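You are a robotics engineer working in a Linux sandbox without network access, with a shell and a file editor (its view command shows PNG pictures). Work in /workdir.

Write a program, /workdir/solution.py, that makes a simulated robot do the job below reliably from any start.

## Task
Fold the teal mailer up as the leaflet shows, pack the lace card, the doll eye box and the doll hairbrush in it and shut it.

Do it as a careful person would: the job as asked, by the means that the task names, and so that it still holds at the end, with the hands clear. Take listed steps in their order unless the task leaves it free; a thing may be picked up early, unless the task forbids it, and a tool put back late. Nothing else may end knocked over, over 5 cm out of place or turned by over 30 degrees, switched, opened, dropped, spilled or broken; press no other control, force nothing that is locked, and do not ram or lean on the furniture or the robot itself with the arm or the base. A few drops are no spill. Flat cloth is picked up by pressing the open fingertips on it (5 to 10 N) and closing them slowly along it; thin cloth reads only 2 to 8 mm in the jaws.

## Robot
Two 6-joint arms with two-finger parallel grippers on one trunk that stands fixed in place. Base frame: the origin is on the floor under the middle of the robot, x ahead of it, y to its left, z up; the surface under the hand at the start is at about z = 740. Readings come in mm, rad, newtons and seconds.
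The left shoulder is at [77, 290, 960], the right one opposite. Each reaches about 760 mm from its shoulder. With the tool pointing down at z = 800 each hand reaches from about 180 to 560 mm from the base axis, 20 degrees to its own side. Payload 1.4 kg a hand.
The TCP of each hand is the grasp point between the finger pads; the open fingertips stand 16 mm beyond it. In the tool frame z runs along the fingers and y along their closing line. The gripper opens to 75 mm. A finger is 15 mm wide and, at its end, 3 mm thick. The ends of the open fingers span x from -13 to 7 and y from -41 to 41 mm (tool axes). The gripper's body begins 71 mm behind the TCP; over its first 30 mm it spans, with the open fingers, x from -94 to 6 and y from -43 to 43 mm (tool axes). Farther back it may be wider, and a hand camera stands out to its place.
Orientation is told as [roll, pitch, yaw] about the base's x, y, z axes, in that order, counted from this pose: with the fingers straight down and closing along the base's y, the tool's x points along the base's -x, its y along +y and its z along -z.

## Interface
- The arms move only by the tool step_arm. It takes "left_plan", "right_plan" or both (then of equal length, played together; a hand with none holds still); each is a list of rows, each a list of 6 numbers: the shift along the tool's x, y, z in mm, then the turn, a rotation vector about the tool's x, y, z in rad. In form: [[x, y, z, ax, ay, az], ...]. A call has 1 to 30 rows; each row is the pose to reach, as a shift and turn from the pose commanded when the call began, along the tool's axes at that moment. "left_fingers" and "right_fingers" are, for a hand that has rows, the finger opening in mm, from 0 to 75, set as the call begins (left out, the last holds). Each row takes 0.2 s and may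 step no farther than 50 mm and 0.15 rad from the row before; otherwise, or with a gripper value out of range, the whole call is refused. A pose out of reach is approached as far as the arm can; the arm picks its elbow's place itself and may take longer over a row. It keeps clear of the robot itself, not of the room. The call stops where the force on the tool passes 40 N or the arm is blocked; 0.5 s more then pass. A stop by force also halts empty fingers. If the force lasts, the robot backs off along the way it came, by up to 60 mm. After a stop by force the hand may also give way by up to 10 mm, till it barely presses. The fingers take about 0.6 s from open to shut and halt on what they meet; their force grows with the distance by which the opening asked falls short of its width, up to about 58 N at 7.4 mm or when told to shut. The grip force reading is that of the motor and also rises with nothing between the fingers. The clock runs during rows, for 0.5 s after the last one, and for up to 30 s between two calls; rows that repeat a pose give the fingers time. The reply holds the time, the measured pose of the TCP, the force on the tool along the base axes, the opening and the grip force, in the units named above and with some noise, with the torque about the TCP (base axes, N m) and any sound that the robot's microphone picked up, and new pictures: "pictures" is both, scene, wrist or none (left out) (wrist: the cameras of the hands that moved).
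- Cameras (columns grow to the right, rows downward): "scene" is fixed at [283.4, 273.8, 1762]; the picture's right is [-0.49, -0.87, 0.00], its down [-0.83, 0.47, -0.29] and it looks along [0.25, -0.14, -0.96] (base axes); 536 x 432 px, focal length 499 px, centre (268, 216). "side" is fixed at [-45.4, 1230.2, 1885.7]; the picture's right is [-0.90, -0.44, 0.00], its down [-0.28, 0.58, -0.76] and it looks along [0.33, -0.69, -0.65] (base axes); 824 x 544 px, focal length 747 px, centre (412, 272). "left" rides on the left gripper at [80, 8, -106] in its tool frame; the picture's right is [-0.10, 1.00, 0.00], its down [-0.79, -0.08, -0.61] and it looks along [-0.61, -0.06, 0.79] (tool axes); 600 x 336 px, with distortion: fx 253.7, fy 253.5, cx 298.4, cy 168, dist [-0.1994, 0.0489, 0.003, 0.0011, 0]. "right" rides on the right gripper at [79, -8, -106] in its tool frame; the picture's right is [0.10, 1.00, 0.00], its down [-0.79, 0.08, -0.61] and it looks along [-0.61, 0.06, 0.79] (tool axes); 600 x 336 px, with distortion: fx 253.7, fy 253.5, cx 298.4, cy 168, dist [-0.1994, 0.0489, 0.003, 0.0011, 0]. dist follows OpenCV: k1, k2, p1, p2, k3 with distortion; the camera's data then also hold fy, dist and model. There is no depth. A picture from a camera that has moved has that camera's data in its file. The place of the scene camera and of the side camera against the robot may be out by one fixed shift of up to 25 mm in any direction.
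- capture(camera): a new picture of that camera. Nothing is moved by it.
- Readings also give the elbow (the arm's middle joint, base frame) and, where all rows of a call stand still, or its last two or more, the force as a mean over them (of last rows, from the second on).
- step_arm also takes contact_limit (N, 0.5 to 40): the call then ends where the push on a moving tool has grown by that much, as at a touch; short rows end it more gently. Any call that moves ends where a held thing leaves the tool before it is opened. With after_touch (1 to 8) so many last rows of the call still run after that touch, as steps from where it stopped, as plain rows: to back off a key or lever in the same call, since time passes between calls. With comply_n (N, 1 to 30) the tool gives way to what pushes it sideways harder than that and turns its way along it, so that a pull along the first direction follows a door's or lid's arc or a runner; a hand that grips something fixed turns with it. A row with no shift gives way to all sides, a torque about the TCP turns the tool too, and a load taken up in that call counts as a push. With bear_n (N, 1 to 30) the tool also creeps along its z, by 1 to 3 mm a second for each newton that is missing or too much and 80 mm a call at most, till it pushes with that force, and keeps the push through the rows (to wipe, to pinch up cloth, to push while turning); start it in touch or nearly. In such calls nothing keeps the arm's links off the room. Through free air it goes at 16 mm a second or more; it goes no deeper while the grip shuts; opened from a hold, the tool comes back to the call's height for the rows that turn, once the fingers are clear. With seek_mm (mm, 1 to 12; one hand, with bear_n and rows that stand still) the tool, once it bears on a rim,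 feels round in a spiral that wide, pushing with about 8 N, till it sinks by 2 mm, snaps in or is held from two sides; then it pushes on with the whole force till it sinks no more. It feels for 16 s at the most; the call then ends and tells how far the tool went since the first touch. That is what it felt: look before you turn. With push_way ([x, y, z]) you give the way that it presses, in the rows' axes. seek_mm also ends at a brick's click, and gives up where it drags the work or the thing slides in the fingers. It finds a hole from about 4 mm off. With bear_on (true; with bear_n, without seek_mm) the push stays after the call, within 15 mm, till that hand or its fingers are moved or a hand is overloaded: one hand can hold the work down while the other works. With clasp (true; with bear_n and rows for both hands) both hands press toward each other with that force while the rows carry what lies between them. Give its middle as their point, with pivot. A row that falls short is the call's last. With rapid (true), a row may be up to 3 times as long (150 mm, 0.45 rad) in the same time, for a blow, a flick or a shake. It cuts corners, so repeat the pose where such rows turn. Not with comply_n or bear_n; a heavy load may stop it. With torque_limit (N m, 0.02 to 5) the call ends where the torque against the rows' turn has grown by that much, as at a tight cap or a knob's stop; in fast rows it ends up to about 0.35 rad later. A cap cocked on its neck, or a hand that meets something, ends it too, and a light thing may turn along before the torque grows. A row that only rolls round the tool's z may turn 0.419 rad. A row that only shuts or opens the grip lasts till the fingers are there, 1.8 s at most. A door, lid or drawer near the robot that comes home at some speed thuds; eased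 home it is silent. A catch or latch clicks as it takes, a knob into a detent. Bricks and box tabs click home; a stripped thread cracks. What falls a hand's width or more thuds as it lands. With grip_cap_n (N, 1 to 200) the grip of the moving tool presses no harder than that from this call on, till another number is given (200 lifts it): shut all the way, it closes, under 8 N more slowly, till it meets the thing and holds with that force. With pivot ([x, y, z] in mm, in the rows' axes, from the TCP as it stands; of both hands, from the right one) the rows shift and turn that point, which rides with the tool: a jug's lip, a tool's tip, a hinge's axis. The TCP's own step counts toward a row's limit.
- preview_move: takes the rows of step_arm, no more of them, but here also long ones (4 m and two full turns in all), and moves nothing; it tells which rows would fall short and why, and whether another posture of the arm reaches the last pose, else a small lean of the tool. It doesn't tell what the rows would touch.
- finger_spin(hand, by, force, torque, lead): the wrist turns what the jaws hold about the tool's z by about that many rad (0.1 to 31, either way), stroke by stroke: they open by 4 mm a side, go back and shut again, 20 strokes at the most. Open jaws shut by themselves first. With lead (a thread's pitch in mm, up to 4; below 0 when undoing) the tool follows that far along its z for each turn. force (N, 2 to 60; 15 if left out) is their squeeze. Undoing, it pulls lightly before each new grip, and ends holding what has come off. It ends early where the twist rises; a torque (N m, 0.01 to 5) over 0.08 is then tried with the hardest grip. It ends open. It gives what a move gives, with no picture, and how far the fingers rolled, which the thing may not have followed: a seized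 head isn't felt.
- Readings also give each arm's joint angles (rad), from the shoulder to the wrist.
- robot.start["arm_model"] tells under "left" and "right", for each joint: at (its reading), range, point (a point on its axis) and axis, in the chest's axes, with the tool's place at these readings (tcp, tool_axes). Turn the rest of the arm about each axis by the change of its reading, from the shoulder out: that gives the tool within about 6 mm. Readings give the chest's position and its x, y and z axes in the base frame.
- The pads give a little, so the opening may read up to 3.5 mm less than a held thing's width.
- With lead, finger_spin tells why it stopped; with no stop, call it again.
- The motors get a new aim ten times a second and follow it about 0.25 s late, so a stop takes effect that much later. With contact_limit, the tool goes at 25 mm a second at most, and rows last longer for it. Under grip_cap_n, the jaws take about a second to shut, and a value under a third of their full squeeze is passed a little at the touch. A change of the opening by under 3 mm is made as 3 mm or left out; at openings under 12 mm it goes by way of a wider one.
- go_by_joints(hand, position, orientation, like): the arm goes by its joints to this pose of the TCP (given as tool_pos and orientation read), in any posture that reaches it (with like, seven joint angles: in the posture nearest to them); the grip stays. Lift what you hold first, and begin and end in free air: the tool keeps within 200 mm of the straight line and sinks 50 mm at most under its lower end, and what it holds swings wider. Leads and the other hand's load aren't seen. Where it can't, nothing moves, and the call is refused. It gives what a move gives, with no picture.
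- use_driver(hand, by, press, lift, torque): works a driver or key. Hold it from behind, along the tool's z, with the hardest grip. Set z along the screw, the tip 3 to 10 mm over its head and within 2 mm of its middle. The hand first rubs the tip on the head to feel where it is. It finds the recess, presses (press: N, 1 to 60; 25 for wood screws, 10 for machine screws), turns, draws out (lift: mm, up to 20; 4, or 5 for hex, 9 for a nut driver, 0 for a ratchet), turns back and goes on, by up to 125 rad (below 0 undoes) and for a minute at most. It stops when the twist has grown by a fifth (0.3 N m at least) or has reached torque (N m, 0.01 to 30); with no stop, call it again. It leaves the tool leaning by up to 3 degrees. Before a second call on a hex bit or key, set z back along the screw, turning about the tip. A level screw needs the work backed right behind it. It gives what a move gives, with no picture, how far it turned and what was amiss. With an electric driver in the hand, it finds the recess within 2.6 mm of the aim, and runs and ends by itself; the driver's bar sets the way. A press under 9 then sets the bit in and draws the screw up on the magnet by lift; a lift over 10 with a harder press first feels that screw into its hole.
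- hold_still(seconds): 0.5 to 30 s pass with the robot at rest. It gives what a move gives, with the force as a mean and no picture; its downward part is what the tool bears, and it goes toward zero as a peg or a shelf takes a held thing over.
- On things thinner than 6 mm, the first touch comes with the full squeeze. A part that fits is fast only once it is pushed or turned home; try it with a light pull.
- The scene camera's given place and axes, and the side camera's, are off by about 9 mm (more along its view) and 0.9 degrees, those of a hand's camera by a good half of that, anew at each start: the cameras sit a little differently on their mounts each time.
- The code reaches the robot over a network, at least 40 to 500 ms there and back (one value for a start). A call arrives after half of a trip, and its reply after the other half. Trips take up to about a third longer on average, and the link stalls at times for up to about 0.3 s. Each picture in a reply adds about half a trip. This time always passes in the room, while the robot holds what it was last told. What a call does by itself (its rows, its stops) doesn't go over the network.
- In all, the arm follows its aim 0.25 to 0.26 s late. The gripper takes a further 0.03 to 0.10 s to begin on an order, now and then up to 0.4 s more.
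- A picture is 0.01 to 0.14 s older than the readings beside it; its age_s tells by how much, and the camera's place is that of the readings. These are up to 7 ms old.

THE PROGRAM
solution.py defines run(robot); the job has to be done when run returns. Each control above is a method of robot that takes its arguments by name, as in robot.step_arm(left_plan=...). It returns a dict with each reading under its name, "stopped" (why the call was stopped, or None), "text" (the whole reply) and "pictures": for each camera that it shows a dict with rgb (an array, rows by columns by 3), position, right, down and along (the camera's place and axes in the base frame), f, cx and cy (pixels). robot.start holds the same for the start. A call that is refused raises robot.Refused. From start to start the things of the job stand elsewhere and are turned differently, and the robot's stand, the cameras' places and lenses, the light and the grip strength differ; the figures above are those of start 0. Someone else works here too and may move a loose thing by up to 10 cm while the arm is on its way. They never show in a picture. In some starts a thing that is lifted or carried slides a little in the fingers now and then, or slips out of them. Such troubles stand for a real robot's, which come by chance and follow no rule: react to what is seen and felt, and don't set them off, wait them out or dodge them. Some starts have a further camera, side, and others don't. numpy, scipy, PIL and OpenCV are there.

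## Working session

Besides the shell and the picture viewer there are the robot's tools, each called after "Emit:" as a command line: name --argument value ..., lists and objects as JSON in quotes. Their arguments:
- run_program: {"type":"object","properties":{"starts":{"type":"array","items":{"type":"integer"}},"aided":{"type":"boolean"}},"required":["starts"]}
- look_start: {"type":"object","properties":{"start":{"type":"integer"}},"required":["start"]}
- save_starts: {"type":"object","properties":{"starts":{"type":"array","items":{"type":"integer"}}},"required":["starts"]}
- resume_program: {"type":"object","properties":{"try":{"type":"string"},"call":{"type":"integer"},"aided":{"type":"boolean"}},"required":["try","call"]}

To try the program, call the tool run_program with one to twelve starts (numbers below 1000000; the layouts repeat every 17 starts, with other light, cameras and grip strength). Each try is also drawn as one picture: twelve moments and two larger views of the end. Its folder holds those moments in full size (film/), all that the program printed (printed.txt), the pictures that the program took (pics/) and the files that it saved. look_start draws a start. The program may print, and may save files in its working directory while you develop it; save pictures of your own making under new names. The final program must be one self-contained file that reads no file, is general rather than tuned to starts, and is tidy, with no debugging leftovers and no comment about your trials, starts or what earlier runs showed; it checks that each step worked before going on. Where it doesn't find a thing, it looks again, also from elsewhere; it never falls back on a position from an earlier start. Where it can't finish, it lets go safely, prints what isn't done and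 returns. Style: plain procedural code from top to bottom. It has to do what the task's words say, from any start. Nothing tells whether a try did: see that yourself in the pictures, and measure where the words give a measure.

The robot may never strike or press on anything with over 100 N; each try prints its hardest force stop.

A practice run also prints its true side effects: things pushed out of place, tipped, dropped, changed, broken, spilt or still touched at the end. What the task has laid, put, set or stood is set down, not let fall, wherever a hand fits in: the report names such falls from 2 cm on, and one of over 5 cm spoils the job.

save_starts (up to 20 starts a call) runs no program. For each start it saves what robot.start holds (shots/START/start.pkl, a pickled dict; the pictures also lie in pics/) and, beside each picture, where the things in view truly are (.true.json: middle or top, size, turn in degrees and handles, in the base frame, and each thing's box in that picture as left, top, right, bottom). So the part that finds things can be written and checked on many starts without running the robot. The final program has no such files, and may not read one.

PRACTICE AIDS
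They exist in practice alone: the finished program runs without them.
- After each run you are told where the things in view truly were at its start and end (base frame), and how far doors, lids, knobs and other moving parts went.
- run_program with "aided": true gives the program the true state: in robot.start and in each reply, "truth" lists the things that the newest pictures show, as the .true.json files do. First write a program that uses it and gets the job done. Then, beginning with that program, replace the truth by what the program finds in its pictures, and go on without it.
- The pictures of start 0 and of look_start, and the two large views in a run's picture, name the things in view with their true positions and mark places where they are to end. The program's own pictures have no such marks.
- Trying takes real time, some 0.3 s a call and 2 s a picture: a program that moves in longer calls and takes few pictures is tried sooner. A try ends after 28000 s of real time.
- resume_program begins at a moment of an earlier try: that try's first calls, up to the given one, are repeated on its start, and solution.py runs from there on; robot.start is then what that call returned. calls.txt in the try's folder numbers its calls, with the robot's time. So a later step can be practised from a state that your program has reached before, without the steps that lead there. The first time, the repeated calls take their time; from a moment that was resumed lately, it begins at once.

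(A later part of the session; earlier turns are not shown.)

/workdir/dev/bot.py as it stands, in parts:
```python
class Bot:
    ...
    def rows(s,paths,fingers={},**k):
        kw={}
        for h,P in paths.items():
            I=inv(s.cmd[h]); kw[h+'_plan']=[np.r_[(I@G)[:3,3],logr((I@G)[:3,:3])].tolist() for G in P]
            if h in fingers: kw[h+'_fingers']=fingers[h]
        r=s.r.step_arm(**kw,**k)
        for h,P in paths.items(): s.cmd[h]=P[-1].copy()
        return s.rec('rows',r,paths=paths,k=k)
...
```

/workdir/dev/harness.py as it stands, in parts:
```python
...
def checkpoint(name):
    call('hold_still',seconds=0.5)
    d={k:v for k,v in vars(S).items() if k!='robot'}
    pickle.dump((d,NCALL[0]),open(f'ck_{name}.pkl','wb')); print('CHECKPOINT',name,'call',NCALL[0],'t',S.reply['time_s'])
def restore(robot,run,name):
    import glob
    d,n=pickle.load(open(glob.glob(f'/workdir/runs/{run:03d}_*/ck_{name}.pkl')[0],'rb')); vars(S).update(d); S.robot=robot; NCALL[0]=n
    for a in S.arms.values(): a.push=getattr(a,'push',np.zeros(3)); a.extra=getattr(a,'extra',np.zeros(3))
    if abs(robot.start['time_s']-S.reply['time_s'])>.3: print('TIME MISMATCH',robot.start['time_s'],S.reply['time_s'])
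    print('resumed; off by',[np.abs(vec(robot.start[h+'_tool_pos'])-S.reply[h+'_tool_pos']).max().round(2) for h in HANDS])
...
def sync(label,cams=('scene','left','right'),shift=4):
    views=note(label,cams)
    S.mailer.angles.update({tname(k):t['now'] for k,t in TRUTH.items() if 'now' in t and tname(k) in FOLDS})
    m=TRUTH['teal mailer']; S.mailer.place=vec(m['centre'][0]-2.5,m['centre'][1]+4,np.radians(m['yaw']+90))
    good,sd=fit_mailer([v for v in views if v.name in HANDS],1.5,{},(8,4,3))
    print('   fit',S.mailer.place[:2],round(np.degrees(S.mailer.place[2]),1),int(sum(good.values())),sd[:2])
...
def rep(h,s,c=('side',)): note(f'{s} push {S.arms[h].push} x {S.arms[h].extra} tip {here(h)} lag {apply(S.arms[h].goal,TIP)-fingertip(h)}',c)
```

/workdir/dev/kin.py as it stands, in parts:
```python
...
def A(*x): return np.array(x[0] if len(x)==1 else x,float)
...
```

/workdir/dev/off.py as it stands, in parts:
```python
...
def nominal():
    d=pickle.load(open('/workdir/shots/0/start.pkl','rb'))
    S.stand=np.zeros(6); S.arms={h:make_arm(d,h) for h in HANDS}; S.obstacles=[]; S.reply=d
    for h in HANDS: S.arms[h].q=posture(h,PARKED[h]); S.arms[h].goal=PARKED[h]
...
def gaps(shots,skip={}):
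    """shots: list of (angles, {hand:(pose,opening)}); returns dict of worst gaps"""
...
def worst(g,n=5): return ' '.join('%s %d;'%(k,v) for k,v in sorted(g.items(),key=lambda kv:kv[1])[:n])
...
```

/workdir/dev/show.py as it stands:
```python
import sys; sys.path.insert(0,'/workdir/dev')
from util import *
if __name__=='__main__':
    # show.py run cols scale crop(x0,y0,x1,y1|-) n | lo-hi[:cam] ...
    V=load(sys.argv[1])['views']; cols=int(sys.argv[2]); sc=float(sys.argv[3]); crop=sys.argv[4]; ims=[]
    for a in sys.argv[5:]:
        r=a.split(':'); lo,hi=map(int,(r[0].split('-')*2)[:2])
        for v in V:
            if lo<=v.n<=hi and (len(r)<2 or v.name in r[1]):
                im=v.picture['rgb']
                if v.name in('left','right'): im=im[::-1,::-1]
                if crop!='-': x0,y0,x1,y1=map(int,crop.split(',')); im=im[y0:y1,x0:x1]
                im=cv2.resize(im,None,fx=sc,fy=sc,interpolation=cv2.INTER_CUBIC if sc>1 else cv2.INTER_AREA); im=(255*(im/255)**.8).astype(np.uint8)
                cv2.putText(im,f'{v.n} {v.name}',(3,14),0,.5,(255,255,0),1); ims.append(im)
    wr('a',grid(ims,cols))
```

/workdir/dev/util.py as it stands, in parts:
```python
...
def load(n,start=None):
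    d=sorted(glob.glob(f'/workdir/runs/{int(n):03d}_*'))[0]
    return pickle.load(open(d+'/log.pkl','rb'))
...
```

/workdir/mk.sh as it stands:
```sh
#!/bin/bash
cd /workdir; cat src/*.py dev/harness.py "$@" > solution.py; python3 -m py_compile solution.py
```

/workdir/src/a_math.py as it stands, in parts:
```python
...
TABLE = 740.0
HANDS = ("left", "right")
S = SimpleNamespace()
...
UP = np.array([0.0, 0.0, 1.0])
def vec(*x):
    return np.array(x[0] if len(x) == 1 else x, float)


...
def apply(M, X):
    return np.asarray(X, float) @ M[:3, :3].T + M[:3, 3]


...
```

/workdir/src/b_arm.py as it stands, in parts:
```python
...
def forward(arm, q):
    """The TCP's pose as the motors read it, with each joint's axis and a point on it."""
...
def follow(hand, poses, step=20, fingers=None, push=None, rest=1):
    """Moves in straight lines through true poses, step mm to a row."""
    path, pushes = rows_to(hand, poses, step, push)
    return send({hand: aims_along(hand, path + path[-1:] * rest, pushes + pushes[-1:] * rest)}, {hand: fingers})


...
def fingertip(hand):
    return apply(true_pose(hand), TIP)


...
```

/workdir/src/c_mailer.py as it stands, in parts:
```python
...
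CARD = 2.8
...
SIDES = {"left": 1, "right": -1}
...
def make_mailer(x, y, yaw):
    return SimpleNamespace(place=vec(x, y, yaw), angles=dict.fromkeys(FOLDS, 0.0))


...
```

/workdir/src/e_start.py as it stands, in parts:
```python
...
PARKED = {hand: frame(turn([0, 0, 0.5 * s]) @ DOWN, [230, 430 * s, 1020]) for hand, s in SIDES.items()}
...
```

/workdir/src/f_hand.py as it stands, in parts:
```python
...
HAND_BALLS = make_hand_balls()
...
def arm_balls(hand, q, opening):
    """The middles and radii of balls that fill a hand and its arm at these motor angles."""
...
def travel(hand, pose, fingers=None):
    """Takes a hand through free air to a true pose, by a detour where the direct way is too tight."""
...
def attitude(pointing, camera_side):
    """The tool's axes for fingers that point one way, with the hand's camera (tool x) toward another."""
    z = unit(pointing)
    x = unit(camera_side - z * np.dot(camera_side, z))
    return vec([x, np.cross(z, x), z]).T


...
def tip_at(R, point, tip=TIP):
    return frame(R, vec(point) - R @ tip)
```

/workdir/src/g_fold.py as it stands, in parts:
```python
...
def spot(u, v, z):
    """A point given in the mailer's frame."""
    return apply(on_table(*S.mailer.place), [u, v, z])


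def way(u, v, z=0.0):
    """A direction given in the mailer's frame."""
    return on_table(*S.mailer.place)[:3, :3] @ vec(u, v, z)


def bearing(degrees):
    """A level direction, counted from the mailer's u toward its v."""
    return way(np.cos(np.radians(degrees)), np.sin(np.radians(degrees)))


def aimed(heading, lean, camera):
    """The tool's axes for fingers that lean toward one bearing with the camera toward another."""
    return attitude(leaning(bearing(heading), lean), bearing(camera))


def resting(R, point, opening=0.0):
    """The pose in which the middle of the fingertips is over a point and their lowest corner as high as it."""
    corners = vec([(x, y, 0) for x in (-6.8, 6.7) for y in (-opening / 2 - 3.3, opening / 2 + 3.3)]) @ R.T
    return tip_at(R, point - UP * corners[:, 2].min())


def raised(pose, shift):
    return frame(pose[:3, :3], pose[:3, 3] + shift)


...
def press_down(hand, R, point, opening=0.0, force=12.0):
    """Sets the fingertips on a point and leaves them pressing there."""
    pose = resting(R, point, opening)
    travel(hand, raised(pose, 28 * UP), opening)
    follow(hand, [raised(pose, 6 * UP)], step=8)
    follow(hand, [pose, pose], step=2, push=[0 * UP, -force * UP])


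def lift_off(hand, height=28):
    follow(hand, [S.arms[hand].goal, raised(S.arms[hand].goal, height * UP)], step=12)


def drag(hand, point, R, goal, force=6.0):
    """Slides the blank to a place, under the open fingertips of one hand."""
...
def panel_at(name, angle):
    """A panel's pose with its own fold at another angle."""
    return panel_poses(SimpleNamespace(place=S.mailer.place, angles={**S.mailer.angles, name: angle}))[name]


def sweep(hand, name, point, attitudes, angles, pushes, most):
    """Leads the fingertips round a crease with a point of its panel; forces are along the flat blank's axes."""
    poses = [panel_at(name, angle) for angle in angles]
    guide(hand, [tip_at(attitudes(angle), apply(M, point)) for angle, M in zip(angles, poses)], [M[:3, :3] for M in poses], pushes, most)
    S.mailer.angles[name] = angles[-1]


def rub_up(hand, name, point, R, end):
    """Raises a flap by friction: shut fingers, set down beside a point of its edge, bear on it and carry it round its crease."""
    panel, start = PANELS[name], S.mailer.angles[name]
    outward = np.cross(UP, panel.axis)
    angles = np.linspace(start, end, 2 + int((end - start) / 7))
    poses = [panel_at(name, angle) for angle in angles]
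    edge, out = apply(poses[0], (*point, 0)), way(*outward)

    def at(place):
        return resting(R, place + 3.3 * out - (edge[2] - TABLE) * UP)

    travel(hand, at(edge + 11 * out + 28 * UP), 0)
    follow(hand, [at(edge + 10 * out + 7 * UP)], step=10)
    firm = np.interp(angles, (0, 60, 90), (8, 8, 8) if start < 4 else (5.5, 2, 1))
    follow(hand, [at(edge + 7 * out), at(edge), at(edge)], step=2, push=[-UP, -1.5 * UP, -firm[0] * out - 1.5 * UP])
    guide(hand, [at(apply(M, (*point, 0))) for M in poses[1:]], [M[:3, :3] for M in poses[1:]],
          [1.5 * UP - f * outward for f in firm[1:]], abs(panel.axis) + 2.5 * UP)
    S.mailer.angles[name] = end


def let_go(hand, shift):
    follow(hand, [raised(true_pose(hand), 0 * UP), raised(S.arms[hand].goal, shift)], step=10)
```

```bash
cd /workdir && python3 - <<'E'
import re
s=open('src/g_fold.py').read()
s=s.replace("def rub_up(hand, name, point, R, end):","def rub_up(hand, name, point, attitudes, end):")
s=s.replace('''    def at(place):
        return resting(R, place + 3.3 * out - (edge[2] - TABLE) * UP)
''','''    def at(place, angle=start):
        return resting(attitudes(angle), place + 3.3 * out - (edge[2] - TABLE) * UP)
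''')
s=s.replace("[at(apply(M, (*point, 0))) for M in poses[1:]]","[at(apply(M, (*point, 0)), angle) for angle, M in zip(angles[1:], poses[1:])]")
s=s.replace('''def resting(''','''def slanted(along, across, camera):
    """The tool's axes for fingers that lean by so many degrees toward the mailer's u and v."""
    return attitude(way(*np.tan(np.radians([along, across])), -1), bearing(camera))


def resting(''')
open('src/g_fold.py','w').write(s)
E
cat > src/h_walls.py <<'E'
# ---------------------------------------------------------------- the front and back walls

def lift_back_wall():
    R = aimed(-75, 60, 180)
    travel("left", tip_at(R, spot(178, 165, 30)), 0)
    follow("left", [tip_at(R, spot(178, 160, 6))], step=8)
    follow("left", [tip_at(R, spot(180, 125, 5)), tip_at(R, spot(182, 98, 5))], step=6, push=way(0, -1))
    angles = (2, 4, 7, 10, 14, 18, 23, 28, 34, 40, 47, 54, 61, 68, 75, 82, 89, 96, 103)
    sweep("left", "back", (182, 96, 5), lambda a: R, angles, [(0, -1, np.interp(a, (0, 20, 100), (1.5, 2.5, 1.5))) for a in angles], (2, 2, 4))
    rep('left','lifted')
    follow("left", [tip_at(R, apply(panel_at("back", a), (182, 98, 5))) for a in range(96, 30, -8)], step=12)
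    S.mailer.angles["back"] = 45


def bend_back_wall():
    def attitude_at(angle):
        return aimed(-72, np.interp(angle, (30, 45, 90, 110, 130, 150), (68, 72, 76, 76, 68, 56)), 180)

    def pose_at(angle, point):
        return tip_at(attitude_at(angle), apply(panel_at("back", angle), point))

    point = (146, 72, -6)
    follow("left", [pose_at(30, (165, 95, -5)), pose_at(32, point)], step=8)
    angles = range(40, 113, 8)
    sweep("left", "back", point, attitude_at, angles, [(0, 0, min((a - 40) / 20, 1.6)) for a in angles], (1, 2, 4))
    sweep("left", "back", point, attitude_at, [114], (-2.5, 0, 1.8), (0.5, 1, 4)); rep('left',120)
    held = S.arms["right"].goal
    follow("right", [held, raised(held, way(-10, -25, 12)), raised(held, way(-30, -260, 25))], step=25)
    sweep("left", "back", point, attitude_at, [122, 129, 135, 140, 144, 148, 150],
          [(-2.5, 0, 2), (-2.5, 0, 2.5), (-2.5, 0, 3), (-3, 0, 5), (-4, 0, 7), (-5, 0, 9), (-6, 0, 11)], (0.5, 1, 2)); rep('left',150)
    S.arms["left"].extra = np.zeros(3)
    sweep("left", "back", point, attitude_at, [138, 128, 116, 104, 92], [(-2.5, 0, 3), (-2, 0, 1.3), (-1.5, 0, 1), (-1, 0, 0.5), (0, 0, 0)], (0.5, 0.5, 0.5))
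    follow("left", [pose_at(65, point), raised(pose_at(65, point), way(10, 100, 0))], step=15)
    S.mailer.angles["back"] = 80


def fold_back_wall():
    press_down("right", aimed(35, 35, 215), spot(198, -60, CARD), force=12); rep('right','holder')
    for end in (38, 62):
        rub_up("left", "left wing", (198, 149.9), lambda angle: aimed(0, 18, 180), end); rep('left','rubbed',('left',))
        let_go("left", way(0, 24 if end < 40 else 45, 8)); sync('wing',('scene','left'))
    lift_off("right")
    press_down("right", aimed(15, 38, 270), spot(-15, 65, CARD), force=13); rep('right','holder')
    lift_back_wall(); sync('lifted',('scene','side','left'))
    checkpoint('b45')
    bend_back_wall()


def fold_front_wall():
    def attitude_at(angle):
        return slanted(np.interp(angle, (45, 90, 148), (0, 20, 32)), -np.interp(angle, (45, 90, 148), (18, 32, 42)), 90)

    press_down("right", aimed(72, 29, 268), spot(32, 26, CARD), force=13); rep('right','holder')
    rub_up("left", "front", (-133.8, 45), attitude_at, 38); rep('left','rubbed')
    let_go("left", way(-24, 0, 8)); sync('one',('scene','left'))
    rub_up("left", "front", (-133.8, 45), attitude_at, 88); rep('left','rubbed')
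    S.arms["left"].extra = np.zeros(3)
    point = (-119, 45, -4)
    sweep("left", "front", point, attitude_at, [95, 105, 115, 125, 132, 138, 143, 148, 150], np.outer([2.5] * 4 + [3.5, 5, 8, 11, 14], UP), (1, 1, 2)); rep('left',150,('side','scene'))
    follow("left", [tip_at(attitude_at(a), apply(panel_at("front", a), point)) for a in range(135, 64, -10)], step=10)
    follow("left", [tip_at(attitude_at(65), spot(-100, 48, 95))], step=15)
    S.mailer.angles["front"] = 80
    lift_off("right")
E
cat > dev/e9.py <<'E'
def main(robot):
    restore(robot,12,'placed')
    fold_back_wall(); sync('back',('scene','side','left'))
    checkpoint('back')
    travel('right',PARKED['right'])
    drag('left',spot(-5,0,CARD),aimed(0,0,180),vec(378,100,0),12); sync('dragged',('scene','side','left'))
    checkpoint('dragged')
    fold_front_wall(); sync('front',('scene','side','left'))
    checkpoint('front')
E
./mk.sh dev/e9.py; cat > tmp/d2.py <<'E'
exec(open('/workdir/dev/off.py').read())
nominal(); S.mailer=make_mailer(375,100,0); S.mailer.angles.update({'back':80,'left wing':30})
for u in (-5,-30):
  for hd,ln,c in ((0,0,180),(0,15,180),(0,15,0),(0,10,90),(0,10,270)):
    print(u,hd,ln,c,worst(gaps([({}, {'left':(resting(aimed(hd,ln,c),spot(u,0,CARD),75),75)})],{'left':['floor','front']})))
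E
python3 tmp/d2.py
```

```text
-5 0 0 180 left:lid -38; left:tuck -32; left:back -2; left:right wing 17; left:left wing 28;
-5 0 15 180 left:tuck 15; left:lid 15; left:back 24; left:left wing 36; left:right wing 36;
-5 0 15 0 left reach -99;
-5 0 10 90 left:back 27; left:lid 32; left:right wing 38; left:right back ear 40; left:tuck 44;
-5 0 10 270 left reach -99;
-30 0 0 180 left:lid -14; left:tuck -12; left:back 14; left:right wing 20; left:left wing 35;
-30 0 15 180 left plat 33; left:lid 40; left:tuck 41; left:back 43; left table 53;
-30 0 15 0 left reach -99;
-30 0 10 90 left table 51; left:back 52; left:front 53; left:lid 57; left:floor 58;
-30 0 10 270 left reach -99;
```

```bash
cd /workdir && sed -i "s/drag('left',spot(-5,0,CARD),aimed(0,0,180)/drag('left',spot(-12,0,CARD),aimed(0,10,90)/" dev/e9.py && ./mk.sh dev/e9.py
```

```text
(no output)
```

Emit:
resume_program --try "012_start5" --call 102 --aided true

```text
start 5: the program crashed; ended at 312 s after 111 calls; force stops 0; side effects: none; picture: runs/027_start5/film.png
truly, at the start (base frame, mm): teal mailer middle [386.0, 19.0, 741.0], turned -92.0 degrees; lace card middle [515.0, -240.0, 748.0], turned 31.0 degrees; teal mailer inside top [390.0, 19.0, 743.0], turned -92.0 degrees; doll eye box middle [673.0, -175.0, 748.0], turned -64.0 degrees; doll hairbrush middle [595.0, -211.0, 748.0], turned -94.0 degrees; teal mailer front wall middle [288.0, 23.0, 741.0], turned to 0.0 degrees (shut 90.0, open 0.0); teal mailer left front ear middle [293.0, 145.0, 741.0], turned to -0.0 degrees (shut 90.0, open 0.0); teal mailer right front ear middle [285.0, -100.0, 741.0], turned to -0.0 degrees (shut 90.0, open 0.0); teal mailer left outer wall middle [391.0, 154.0, 741.0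], turned to 0.0 degrees (shut 90.0, open 0.0); teal mailer right outer wall middle [381.0, -116.0, 741.0], turned to -0.0 degrees (shut 90.0, open 0.0); teal mailer left wall top middle [392.0, 194.0, 741.0], turned to 0.0 degrees (shut 90.0, open 0.0); pinned hair strip middle [335.0, -358.0, 756.0], turned 180.0 degrees; teal mailer back wall middle [484.0, 15.0, 741.0], turned to -0.0 degrees (shut 90.0, open 0.0); pinned hair strip middle [335.0, -646.0, 756.0], turned 0.0 degrees; teal mailer right wall top middle [379.0, -156.0, 741.0], turned to 0.0 degrees (shut 90.0, open 0.0); teal mailer left inner wall middle [393.0, 233.0, 741.0], turned to 0.0 degrees (shut 90.0, open 0.0)
truly, at the end (base frame, mm): teal mailer middle [371.0, 104.0, 741.0], turned -86.0 degrees; lace card middle [515.0, -240.0, 748.0], turned 31.0 degrees; teal mailer inside top [375.0, 104.0, 743.0], turned -86.0 degrees; doll eye box middle [673.0, -175.0, 748.0], turned -64.0 degrees; doll hairbrush middle [595.0, -211.0, 748.0], turned -94.0 degrees; teal mailer right lid wing middle [485.0, -2.0, 867.0], turned to -1.5 degrees (shut 90.0, open 0.0); teal mailer right back ear middle [454.0, -13.0, 775.0], turned to -1.1 degrees (shut 90.0, open 0.0); teal mailer back wall middle [444.0, 110.0, 776.0], turned to 71.0 degrees (shut 90.0, open 0.0); teal mailer front wall middle [274.0, 97.0, 742.0], turned to 0.3 degrees (shut 90.0, open 0.0); teal mailer right outer wall middle [381.0, -31.0, 741.0], turned to -0.0 degrees (shut 90.0, open 0.0); teal mailer lid middle [476.0, 112.0, 867.0], turned to 0.0 degrees (shut 90.0, open 0.0); teal mailer right wall top middle [384.0, -70.0, 742.0], turned to 0.0 degrees (shut 90.0, open 0.0); teal mailer left outer wall middle [361.0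, 239.0, 742.0], turned to 0.0 degrees (shut 90.0, open 0.0); teal mailer left back ear middle [435.0, 232.0, 775.0], turned to -1.1 degrees (shut 90.0, open 0.0); teal mailer right inner wall middle [387.0, -109.0, 742.0], turned to 0.0 degrees (shut 90.0, open 0.0); teal mailer right front ear middle [284.0, -26.0, 742.0], turned to 0.0 degrees (shut 90.0, open 0.0)
truly, parts that move: teal mailer front wall turns from 90 (shut) to 0 (open) degrees: 0 at the start, 0 to 0.3 on the way, 0.3 at the end; teal mailer left front ear turns from 90 (shut) to 0 (open) degrees: -0 at the start, -0 to -0 on the way, 0 at the end; teal mailer right front ear turns from 90 (shut) to 0 (open) degrees: -0 at the start, -0 to -0 on the way, 0 at the end; teal mailer left outer wall turns from 90 (shut) to 0 (open) degrees: 0 at the start, 0 to 0.2 on the way, 0 at the end; teal mailer right outer wall turns from 90 (shut) to 0 (open) degrees: -0 at the start, -0 to 0.2 on the way, -0 at the end; teal mailer left wall top turns from 90 (shut) to 0 (open) degrees: 0 at the start, 0 to 0 on the way, 0 at the end; teal mailer back wall turns from 90 (shut) to 0 (open) degrees: -0 at the start, -0.1 to 141.2 on the way, 71 at the end; teal mailer right wall top turns from 90 (shut) to 0 (open) degrees: 0 at the start, -0.1 to 0 on the way, 0 at the end
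371.0, 98.0, 742.0] -2 t0 Lwing=58 F [-1  3  1] [ 0  0 12]
wing [134] [371.0, 98.0, 742.0] -2 t0 Lwing=27 F [ 0 -1 -1] [ 0  1 14]
   fit [368.4 102.5] -1.4 95 [0.7 0.8]
holder push [ -0.  -0. -13.] x [0. 0. 0.] tip [-17.7  65.8   0.7] lag [ 2.7 -0.9  4.9] [139] [371.0, 98.0, 741.0] -2 t0 Lwing=27 F [-1 -1 -1] [ 0  2 14]
lifted push [-1.6 -1.4  0.2] x [ 0.1 -0.  -0.2] tip [ 28.3  92.3 121.9] lag [ 2.7  3.6 -3.9] [162] [369.0, 97.0, 741.0] -3 t0 back=105 Lwing=32 lid=5 F [5 2 0] [ 0 -2 13]
lifted [166] [369.0, 97.0, 741.0] -3 t0 back=45 Lwing=27 F [-6  0  1] [-1 -3 14]
   fit [366.4 100.8] -2.8 123 [0.7 0.6]
CHECKPOINT b45 call 167 t 244.6
120 push [-0.7 -0.7 -1.9] x [ 0.5 -0.7 -0.7] tip [32.5 71.8 78.6] lag [1.4 0.1 3. ] [180] [369.0, 97.0, 741.0] -3 t0 back=118 Lwing=27 lid=2 F [ 1 -1  0] [-2 -1 13]
150 push [  0.   -1.  -10.9] x [ 0.5 -1.  -1.6] tip [-2.6 74.7 48.5] lag [-5.5 -2.4  1.6] [189] [359.0, 98.0, 741.0] 0 t0 back=141 LBear=-9 Lwing=27 F [ 1  1 10] [0 3 0]
back [198] [350.0, 92.0, 741.0] 3 t0 Lwing=27 F [-4 -4  2] [ 1  2 -1]
   fit [348.6  96.4] 2.6 19 [0.9 1.3]
CHECKPOINT back call 199 t 279.5
dragged [210] [372.0, 95.0, 741.0] 2 t0 back=73 Lwing=27 F [-1  0 -3] [ 1  0 -1]
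   fit [368.9  99.2] 1.6 65 [0.7 0.8]
CHECKPOINT dragged call 211 t 306.8
  REACH 212 right  an: row 20 (row 20: the arm would meet the other arm; short by 37.0 mm and 0.087 rad)
real 93 cpu 2
Traceback (most recent call last):
  File "solution.py", line 1068, in run
    try: main(robot)
         ~~~~^^^^^^^
  File "solution.py", line 1092, in main
    fold_front_wall(); sync('front',('scene','side','left'))
    ~~~~~~~~~~~~~~~^^
  File "solution.py", line 1020, in fold_front_wall
    press_down("right", aimed(72, 29, 268), spot(32, 26, CARD), force=13); rep('right','holder')
    ~~~~~~~~~~^^^^^^^^^^^^^^^^^^^^^^^^^^^^^^^^^^^^^^^^^^^^^^^^^^^^^^^^^^^
  File "solution.py", line 912, in press_down
    travel(hand, raised(pose, 28 * UP), opening)
    ~~~~~~^^^^^^^^^^^^^^^^^^^^^^^^^^^^^^^^^^^^^^
  File "solution.py", line 848, in travel
    return send({hand: aims + [end + way * (FRICTION + arm.errors[12:18])] * 2}, {hand: fingers})
  File "solution.py", line 232, in send
    raise Trouble(f"the {hand} arm was held back")
<run_path>.Trouble: the right arm was held back
```

```bash
cd /workdir && python3 - <<'E'
s=open('src/g_fold.py').read()
s+='''

def bear(hand, *forces):
    """Presses with one force after the other, from wherever the fingertips have got to."""
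    for force in forces:
        follow(hand, [tip_at(S.arms[hand].goal[:3, :3], fingertip(hand))], step=8, push=force)


def stand_by(*hands):
    """Takes hands to where they are out of the way and their cameras see the mailer."""
    for hand in hands:
        s = SIDES[hand]
        travel(hand, tip_at(slanted(0, -25 * s, 90 * s), spot(-10, 160 * s, 190)), 75)
'''
open('src/g_fold.py','w').write(s)
s=open('src/h_walls.py').read()
s=s.replace('''[122, 129, 135, 140, 144, 148, 150],
          [(-2.5, 0, 2), (-2.5, 0, 2.5), (-2.5, 0, 3), (-3, 0, 5), (-4, 0, 7), (-5, 0, 9), (-6, 0, 11)], (0.5, 1, 2)); rep('left',150)
''','''[122, 129, 135, 140, 144],
          [(-2.5, 0, 2), (-2.5, 0, 2.5), (-2.5, 0, 3), (-3, 0, 5), (-4, 0, 7)], (0.5, 1, 2)); rep('left',144)
    for f in (11, 13, 15): bear("left", way(-0.05 * f, 0, -f)); rep('left',f)
''')
open('src/h_walls.py','w').write(s)
E
cat > dev/e9.py <<'E'
def main(robot):
    restore(robot,27,'b45')
    bend_back_wall(); stand_by('left','right'); sync('back')
    checkpoint('back')
    drag('left',spot(-12,0,CARD),aimed(0,10,90),vec(380,100,0),12); stand_by('left','right'); sync('dragged')
    checkpoint('dragged')
    fold_front_wall(); stand_by('left','right'); sync('front')
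    checkpoint('front')
E
./mk.sh dev/e9.py; grep -n "hold_still" runs/027_start5/calls.txt | tail -3
```

```text
167:167 244.6 s hold_still
199:199 279.5 s hold_still
211:211 306.8 s hold_still
```

Emit:
resume_program --try "027_start5" --call 167 --aided true

```text
start 5: the program crashed; ended at 335 s after 57 calls; force stops 0; side effects: mailer is still touched; picture: runs/028_start5/film.png
truly, at the start (base frame, mm): teal mailer middle [386.0, 19.0, 741.0], turned -92.0 degrees; lace card middle [515.0, -240.0, 748.0], turned 31.0 degrees; teal mailer inside top [390.0, 19.0, 743.0], turned -92.0 degrees; doll eye box middle [673.0, -175.0, 748.0], turned -64.0 degrees; doll hairbrush middle [595.0, -211.0, 748.0], turned -94.0 degrees; teal mailer front wall middle [288.0, 23.0, 741.0], turned to 0.0 degrees (shut 90.0, open 0.0); teal mailer left front ear middle [293.0, 145.0, 741.0], turned to -0.0 degrees (shut 90.0, open 0.0); teal mailer right front ear middle [285.0, -100.0, 741.0], turned to -0.0 degrees (shut 90.0, open 0.0); teal mailer left outer wall middle [391.0, 154.0, 741.0], turned to 0.0 degrees (shut 90.0, open 0.0); teal mailer right outer wall middle [381.0, -116.0, 741.0], turned to -0.0 degrees (shut 90.0, open 0.0); teal mailer left wall top middle [392.0, 194.0, 741.0], turned to 0.0 degrees (shut 90.0, open 0.0); pinned hair strip middle [335.0, -358.0, 756.0], turned 180.0 degrees; teal mailer back wall middle [484.0, 15.0, 741.0], turned to -0.0 degrees (shut 90.0, open 0.0); pinned hair strip middle [335.0, -646.0, 756.0], turned 0.0 degrees; teal mailer right wall top middle [379.0, -156.0, 741.0], turned to 0.0 degrees (shut 90.0, open 0.0); teal mailer left inner wall middle [393.0, 233.0, 741.0], turned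 to 0.0 degrees (shut 90.0, open 0.0)
truly, at the end (base frame, mm): teal mailer middle [376.0, 97.0, 741.0], turned -89.0 degrees; lace card middle [515.0, -240.0, 748.0], turned 31.0 degrees; teal mailer inside top [380.0, 97.0, 743.0], turned -89.0 degrees; doll eye box middle [673.0, -175.0, 748.0], turned -64.0 degrees; doll hairbrush middle [595.0, -211.0, 748.0], turned -94.0 degrees; teal mailer back wall middle [446.0, 98.0, 777.0], turned to 76.9 degrees (shut 90.0, open 0.0); teal mailer left back ear middle [446.0, 221.0, 775.0], turned to -5.2 degrees (shut 90.0, open 0.0); teal mailer left outer wall middle [373.0, 232.0, 741.0], turned to 0.0 degrees (shut 90.0, open 0.0); teal mailer lid middle [468.0, 98.0, 871.0], turned to 0.1 degrees (shut 90.0, open 0.0); teal mailer front wall middle [278.0, 95.0, 742.0], turned to 0.3 degrees (shut 90.0, open 0.0); teal mailer right back ear middle [450.0, -24.0, 775.0], turned to -5.2 degrees (shut 90.0, open 0.0); teal mailer right outer wall middle [379.0, -38.0, 742.0], turned to 0.0 degrees (shut 90.0, open 0.0); teal mailer left lid wing middle [453.0, 210.0, 874.0], turned to 27.0 degrees (shut 90.0, open 0.0); teal mailer left wall top middle [373.0, 271.0, 742.0], turned to 0.0 degrees (shut 90.0, open 0.0); teal mailer left front ear middle [277.0, 217.0, 742.0], turned to 0.0 degrees (shut 90.0, open 0.0); teal mailer right lid wing middle [471.0, -16.0, 871.0], turned to -1.3 degrees (shut 90.0, open 0.0)
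truly, parts that move: teal mailer front wall turns from 90 (shut) to 0 (open) degrees: 0 at the start, 0 to 0.3 on the way, 0.3 at the end; teal mailer left front ear turns from 90 (shut) to 0 (open) degrees: -0 at the start, -0 to -0 on the way, 0 at the end; teal mailer right front ear turns from 90 (shut) to 0 (open) degrees: -0 at the start, -0 to -0 on the way, 0 at the end; teal mailer left outer wall turns from 90 (shut) to 0 (open) degrees: 0 at the start, 0 to 0.1 on the way, 0 at the end; teal mailer right outer wall turns from 90 (shut) to 0 (open) degrees: -0 at the start, -0 to 0.2 on the way, 0 at the end; teal mailer left wall top turns from 90 (shut) to 0 (open) degrees: 0 at the start, 0 to 0 on the way, 0 at the end; teal mailer back wall turns from 90 (shut) to 0 (open) degrees: -0 at the start, -0.1 to 144.5 on the way, 76.9 at the end; teal mailer right wall top turns from 90 (shut) to 0 (open) degrees: 0 at the start, -0.1 to 0 on the way, 0 at the end
-0.5  1.9] [180] [369.0, 97.0, 741.0] -3 t0 back=117 Lwing=27 lid=2 F [ 4  0 -1] [-1  0 13]
144 push [-0.4 -0.6 -6.5] x [ 0.5 -0.7 -1.5] tip [-0.  73.6 55.4] lag [-2.5 -1.5  1.6] [187] [360.0, 97.0, 741.0] 0 t0 back=138 LBear=-3 Lwing=27 lid=2 F [4 1 3] [ 0  3 -2]
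11 push [ -0.5   0.  -11. ] x [ 0.5 -0.7 -1.5] tip [-0.7 75.  49.2] lag [ 0.6 -1.5  6.3] [189] [359.0, 97.0, 741.0] 0 t0 back=140 LBear=-8 Lwing=27 F [-1 -2 12] [ 0  2 -2]
13 push [ -0.6   0.  -13. ] x [ 0.5 -0.7 -1.5] tip [-2.4 75.  46.5] lag [ 1.7 -0.   2.7] [191] [359.0, 97.0, 741.0] 0 t0 back=142 LBear=-12 Lwing=27 lid=-3 Rwing=-2 F [-1 -1 13] [ 0  3 -2]
15 push [ -0.7   0.  -15. ] x [ 0.5 -0.7 -1.5] tip [-3.7 75.1 44. ] lag [ 1.3 -0.2  2.5] [193] [359.0, 97.0, 741.0] 0 t0 back=144 LBear=-18 Lwing=27 lid=-6 Rwing=-4 F [ 3  0 15] [ 0  2 -1]
back [205] [352.0, 93.0, 741.0] 2 t0 LBear=-5 Lwing=27 RBear=-5 F [3 2 1] [-1  0 -3]
   fit [348.   96.1] 1.9 363 [0.5 0.5]
CHECKPOINT back call 206 t 299.3
dragged [217] [376.0, 97.0, 741.0] 1 t0 LBear=-5 Lwing=27 RBear=-5 F [-4 -1 -1] [-4 -2 -1]
   fit [372.5 100.3] 1.3 390 [0.5 0.5]
CHECKPOINT dragged call 218 t 323.0
holder push [ -0.  -0. -13.] x [0. 0. 0.] tip [28.1 23.9  2.2] lag [3.8 2.2 4.2] [222] [376.0, 97.0, 741.0] 1 t0 back=77 LBear=-5 Lwing=27 RBear=-5 F [-4  0 -2] [ 1  2 16]
  REACH 223 left h n: row 17 (row 17: the arm would meet the other arm; short by 18.0 mm and 0.0 rad)
real 50 cpu 2
Traceback (most recent call last):
  File "solution.py", line 1082, in run
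    try: main(robot)
         ~~~~^^^^^^^
  File "solution.py", line 1105, in main
    fold_front_wall(); stand_by('left','right'); sync('front')
    ~~~~~~~~~~~~~~~^^
  File "solution.py", line 1035, in fold_front_wall
    rub_up("left", "front", (-133.8, 45), attitude_at, 38); rep('left','rubbed')
    ~~~~~~^^^^^^^^^^^^^^^^^^^^^^^^^^^^^^^^^^^^^^^^^^^^^^^^
  File "solution.py", line 957, in rub_up
    travel(hand, at(edge + 11 * out + 28 * UP), 0)
    ~~~~~~^^^^^^^^^^^^^^^^^^^^^^^^^^^^^^^^^^^^^^^^
  File "solution.py", line 848, in travel
    return send({hand: aims + [end + way * (FRICTION + arm.errors[12:18])] * 2}, {hand: fingers})
  File "solution.py", line 232, in send
    raise Trouble(f"the {hand} arm was held back")
<run_path>.Trouble: the left arm was held back
```

```bash
cd /workdir && cat > tmp/d3.py <<'E'
exec(open('/workdir/dev/off.py').read())
def partname(i):
    n=len(HAND_BALLS)
    if i<n: return 'hand'+str(HAND_BALLS[i,:3].round().astype(int))
    return ['wrist','p3','p34','elbow','f0','f1','f2','f3','f4','u0','u1','u2'][i-n]
for run in (23,26,27,28):
    L=load(str(run)); vars(S).update(L['S']); rows=[]
    for e in L['log']:
        if e['name']=='capture': continue
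        out=[]
        for k in ('q','aim'):
            B={h:arm_balls(h,e[k][h],e['r'][h+'_grip_width']) for h in HANDS}
            g=cdist(B['left'][0],B['right'][0])-B['left'][1][:,None]-B['right'][1]; i,j=np.unravel_index(g.argmin(),g.shape)
            out+= [int(g.min()),partname(i),partname(j)]
        rows.append((e['n'],out,'reach' in e['r']['text']))
        if 'out of reach' in e['r']['text']: print([l for l in e['r']['text'].split('\n') if 'reach' in l]); print(rows[-1])
    rows.sort(key=lambda r:r[1][3]); print(run); [print(r) for r in rows[:3]]
    rows.sort(key=lambda r:r[1][0]); [print(r) for r in rows[:2]]
E
python3 tmp/d3.py
```

```text
23
(167, [2, 'hand[  88    0 -113]', 'hand[ -82    0 -112]', 36, 'hand[  88    0 -113]', 'wrist'], False)
(170, [2, 'hand[  88    0 -113]', 'hand[ -82    0 -112]', 36, 'hand[  88    0 -113]', 'wrist'], False)
(171, [1, 'hand[  88    0 -113]', 'hand[ -82    0 -112]', 36, 'hand[  88    0 -113]', 'wrist'], False)
(171, [1, 'hand[  88    0 -113]', 'hand[ -82    0 -112]', 36, 'hand[  88    0 -113]', 'wrist'], False)
(164, [1, 'hand[  88    0 -113]', 'hand[-80 -31 -86]', 50, 'hand[  88    0 -113]', 'wrist'], False)
26
(132, [27, 'wrist', 'f3', 34, 'wrist', 'f3'], False)
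(131, [31, 'wrist', 'f3', 36, 'wrist', 'f3'], False)
(130, [34, 'wrist', 'f3', 38, 'wrist', 'f2'], False)
(233, [24, 'hand[  88    0 -113]', 'hand[-80  10 -62]', 65, 'hand[  88    0 -113]', 'hand[ -82    0 -112]'], False)
(230, [24, 'hand[  88    0 -113]', 'hand[-80 -10 -86]', 74, 'hand[  88    0 -113]', 'hand[ -82    0 -112]'], False)
['right hand out of reach, approached as far as the arm can: row 20 (row 20: the arm would meet the other arm; short by 37.0 mm and 0.087 rad)']
(212, [-1, 'wrist', 'hand[-56  31 -86]', -59, 'p34', 'p3'], True)
27
(212, [-1, 'wrist', 'hand[-56  31 -86]', -59, 'p34', 'p3'], True)
(213, [-1, 'wrist', 'hand[-56  31 -86]', -1, 'wrist', 'hand[ -44    0 -140]'], False)
(179, [4, 'hand[  88    0 -113]', 'hand[ -82    0 -112]', 40, 'hand[  88    0 -113]', 'wrist'], False)
(212, [-1, 'wrist', 'hand[-56  31 -86]', -59, 'p34', 'p3'], True)
(213, [-1, 'wrist', 'hand[-56  31 -86]', -1, 'wrist', 'hand[ -44    0 -140]'], False)
['left hand out of reach, approached as far as the arm can: row 17 (row 17: the arm would meet the other arm; short by 18.0 mm and 0.0 rad)']
(223, [34, 'wrist', 'f4', 32, 'wrist', 'p3'], True)
28
(212, [25, 'wrist', 'hand[-34  -6 -28]', 24, 'wrist', 'hand[-34  -6 -28]'], False)
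(207, [25, 'p34', 'hand[-80  10 -62]', 25, 'wrist', 'hand[-24   4 -15]'], False)
(208, [30, 'wrist', 'hand[-6  2 14]', 29, 'wrist', 'hand[-6  2 14]'], False)
(176, [0, 'hand[  88    0 -113]', 'hand[-80 -31 -86]', 54, 'hand[  88    0 -113]', 'wrist'], False)
(175, [0, 'hand[  88    0 -113]', 'hand[-80 -31 -86]', 60, 'hand[  88    0 -113]', 'wrist'], False)
```

```bash
cd /workdir && cat > tmp/d4.py <<'E'
exec(open('/workdir/dev/off.py').read())
L=load('28'); vars(S).update(L['S'])
for e in L['log']:
    if e['n'] in (223,):
        for h in HANDS:
            for k in ('q','aim'):
                M,ax,p=forward(S.arms[h],e[k][h]); print(h,k,np.degrees(e[k][h]),M[:3,3]); print(p[2:].round())
        print(e['goal']['left'])
E
python3 tmp/d4.py; python3 dev/show.py 28 3 0.7 - 203-205 215-217
```

```text
left q [ 38.3  -8.3 133.9  41.3  74.6 -46.9] [241.3 140.  884. ]
[[  46.  311. 1221.]
 [ 229.  166. 1127.]
 [ 273.  132. 1064.]
 [ 243.  144. 1022.]]
left aim [ 41.6   5.4 150.2  12.3  75.8 -43.4] [217.4 144.9 780.8]
[[  93.  270. 1223.]
 [ 210.  167. 1025.]
 [ 251.  131.  961.]
 [ 222.  145.  919.]]
right q [ 50.7  55.1  76.4  20.9  79.6 -40.7] [402.5 120.7 762.9]
[[ 210. -117. 1111.]
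 [ 351.   56.  993.]
 [ 395.  109.  946.]
 [ 378.   98.  897.]]
right aim [ 50.7  60.8  79.4  27.4  80.2 -40. ] [359.3  65.7 694.5]
[[ 219. -106. 1089.]
 [ 347.   51.  939.]
 [ 382.   93.  875.]
 [ 358.   73.  833.]]
[[ -0.    1.    0.  223.3]
 [  1.    0.   -0.3 147.6]
 [ -0.3   0.   -1.  785.1]
 [  0.    0.    0.    1. ]]
```

View /workdir/runs/028_start5/film.png

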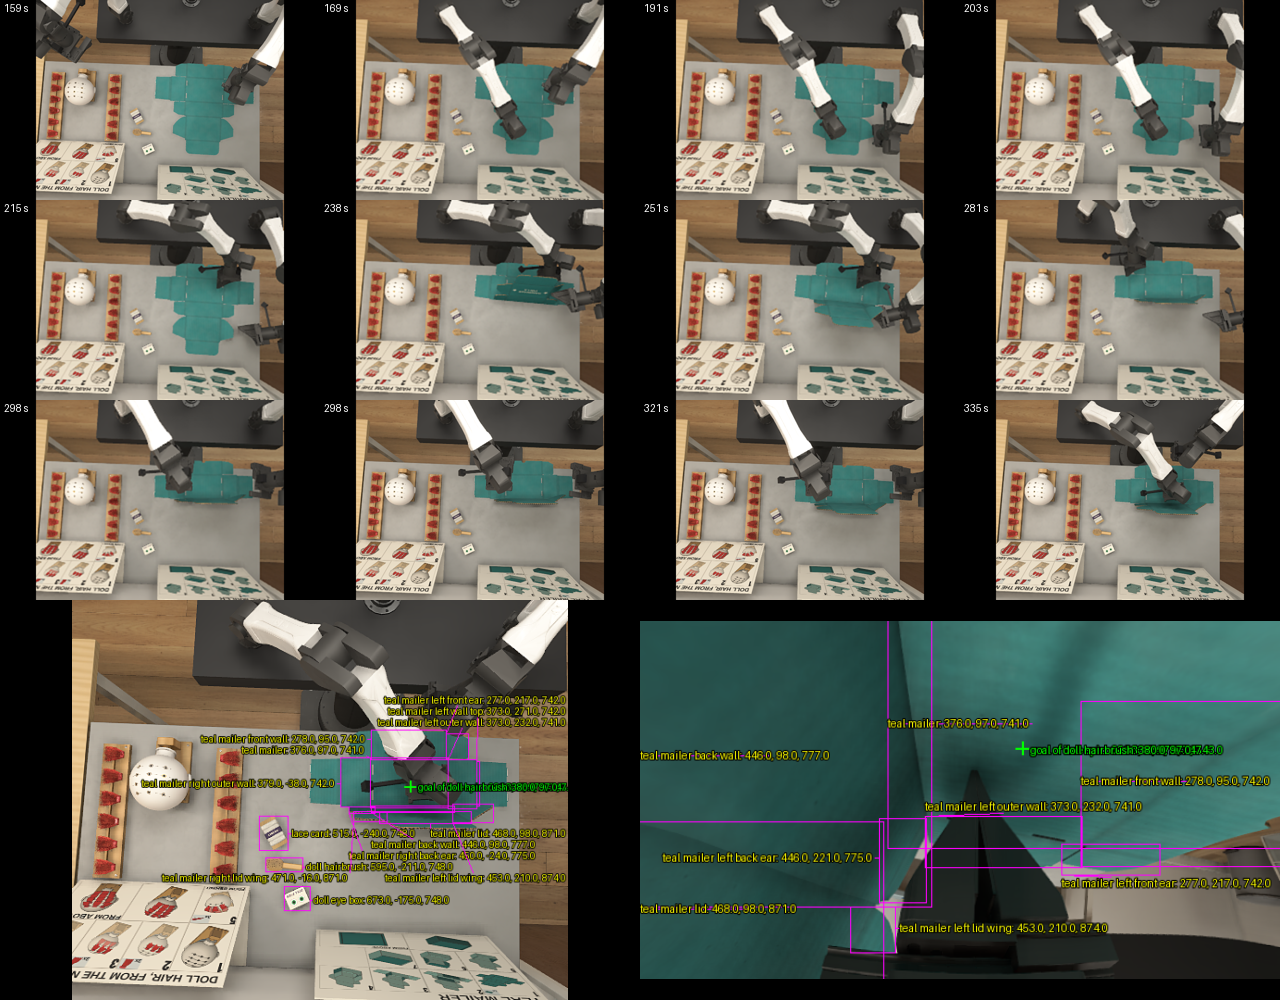

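```bash
cd /workdir && cat > tmp/d5.py <<'E'
exec(open('/workdir/dev/off.py').read())
def skel(h,q):
    M,ax,p=forward(S.arms[h],q); return dict(sh=p[1],el=p[2],p3=p[3],p4=p[4],p5=p[5],fl=apply(M,[-44,0,-100]),tcp=M[:3,3],cam=apply(M,[88,0,-113]))
SEG=[('el','p3'),('p3','p4'),('p4','p5'),('p5','fl'),('fl','tcp'),('fl','cam')]
def sd(A,B):
    a=np.array([np.linspace(A[i],A[j],12) for i,j in SEG]); b=np.array([np.linspace(B[i],B[j],12) for i,j in SEG])
    return np.linalg.norm(a[:,None,:,None]-b[None,:,None],axis=-1).min((2,3)).round().astype(int)
for run,ns in ((26,(132,)),(27,(212,179)),(28,(223,))):
    L=load(str(run)); vars(S).update(L['S'])
    for e in L['log']:
        if e['n'] in ns:
            a=sd(skel('left',e['q']['left']),skel('right',e['q']['right'])); b=sd(skel('left',e['aim']['left']),skel('right',e['aim']['right']))
            print(run,e['n']); print(np.c_[a,np.zeros(6,int),b])
E
python3 tmp/d5.py; tail -5 runs/028_start5/calls.txt; python3 -c "
import sys; sys.path.insert(0,'dev')
from util import *
L=load('28')
print([e['r']['text'] for e in L['log'] if e['n']==223][0][:1500])"
```

```text
26 132
[[189 220 278 278 285 243   0 209 247 315 320 334 296]
 [126 150 199 199 206 162   0 136 166 234 238 254 221]
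 [126 150 198 198 198 146   0 136 166 225 225 234 193]
 [160 179 187 184 174 123   0 143 162 200 200 208 165]
 [163 179 178 164 100 113   0 143 160 158 149 135 122]
 [163 179 187 184 174 123   0 143 162 200 200 208 165]]
27 179
[[212 168 168 198 198 198   0 235 207 207 250 258 258]
 [235 173 173 198 198 198   0 241 207 207 250 258 258]
 [260 189 189 176 174 176   0 247 193 193 217 217 217]
 [252 185 182 164 156 164   0 237 184 184 201 201 201]
 [221 170 144 120  81 119   0 191 148 143 135 133 135]
 [170  87  80  73  73  73   0 144  73  73 112 121 121]]
27 212
[[146 144 149 150 162 162   0  26  28 102 129 159 159]
 [140 123  92  92  93  93   0   9   9  81  86 115 104]
 [146 123  92  92  93  93   0  58  55  57  57  79  68]
 [199 173 136 128 126 128   0  89  77  56  56  70  46]
 [222 189 148 133 126 133   0 119 101  60  60  44  32]
 [222 189 148 133 126 133   0 119  83  35  31  33  33]]
28 223
[[205 212 252 282 304 304   0 193 199 240 260 280 280]
 [128 130 172 200 224 224   0 127 127 161 177 197 197]
 [128 130 171 190 209 209   0 127 127 161 175 190 190]
 [133 133 161 170 187 187   0 158 157 161 161 171 171]
 [133 133 143 143 145 145   0 160 157 154 152 152 152]
 [133 133 161 170 187 187   0 160 157 161 161 171 171]]
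220 327.4 s step_arm
221 330.1 s step_arm
222 330.2 s capture
223 334.3 s step_arm
224 335.2 s go_by_joints
time_s: 334.3
left_tool_pos: [241.3, 140.0, 884.0]
left_orientation: [-0.013, -0.351, -1.515]
left_contact_force: [1.1, 0.5, 2.7]
left_torque: [-0.02, 0.04, -0.01]
left_grip_width: 0.0
left_grip_force: 41.1
left_joint angles: [0.667, -0.147, 0.0, 2.339, 0.721, 1.302, -0.819]
left_elbow: [46.0, 310.9, 1221.1]
left hand out of reach, approached as far as the arm can: row 17 (row 17: the arm would meet the other arm; short by 18.0 mm and 0.0 rad)
right_tool_pos: [402.5, 120.7, 762.9]
right_orientation: [-0.204, -0.473, 1.688]
right_contact_force: [2.0, 1.8, 15.7]
right_torque: [-0.04, 0.07, 0.04]
right_grip_width: 0.0
right_grip_force: 43.5
right_joint angles: [0.883, 0.962, 0.0, 1.335, 0.365, 1.389, -0.71]
right_elbow: [209.9, -117.1, 1111.0]
left joints allow a turn about the tool's z of: [1.222, -3.142]
chest position: [-0.3, -0.2, 960.0]
chest axes: [[1.0, 0.0, 0.0002], [0.0, 1.0, 0.0001], [-0.0002, -0.0001, 1.0]]
```

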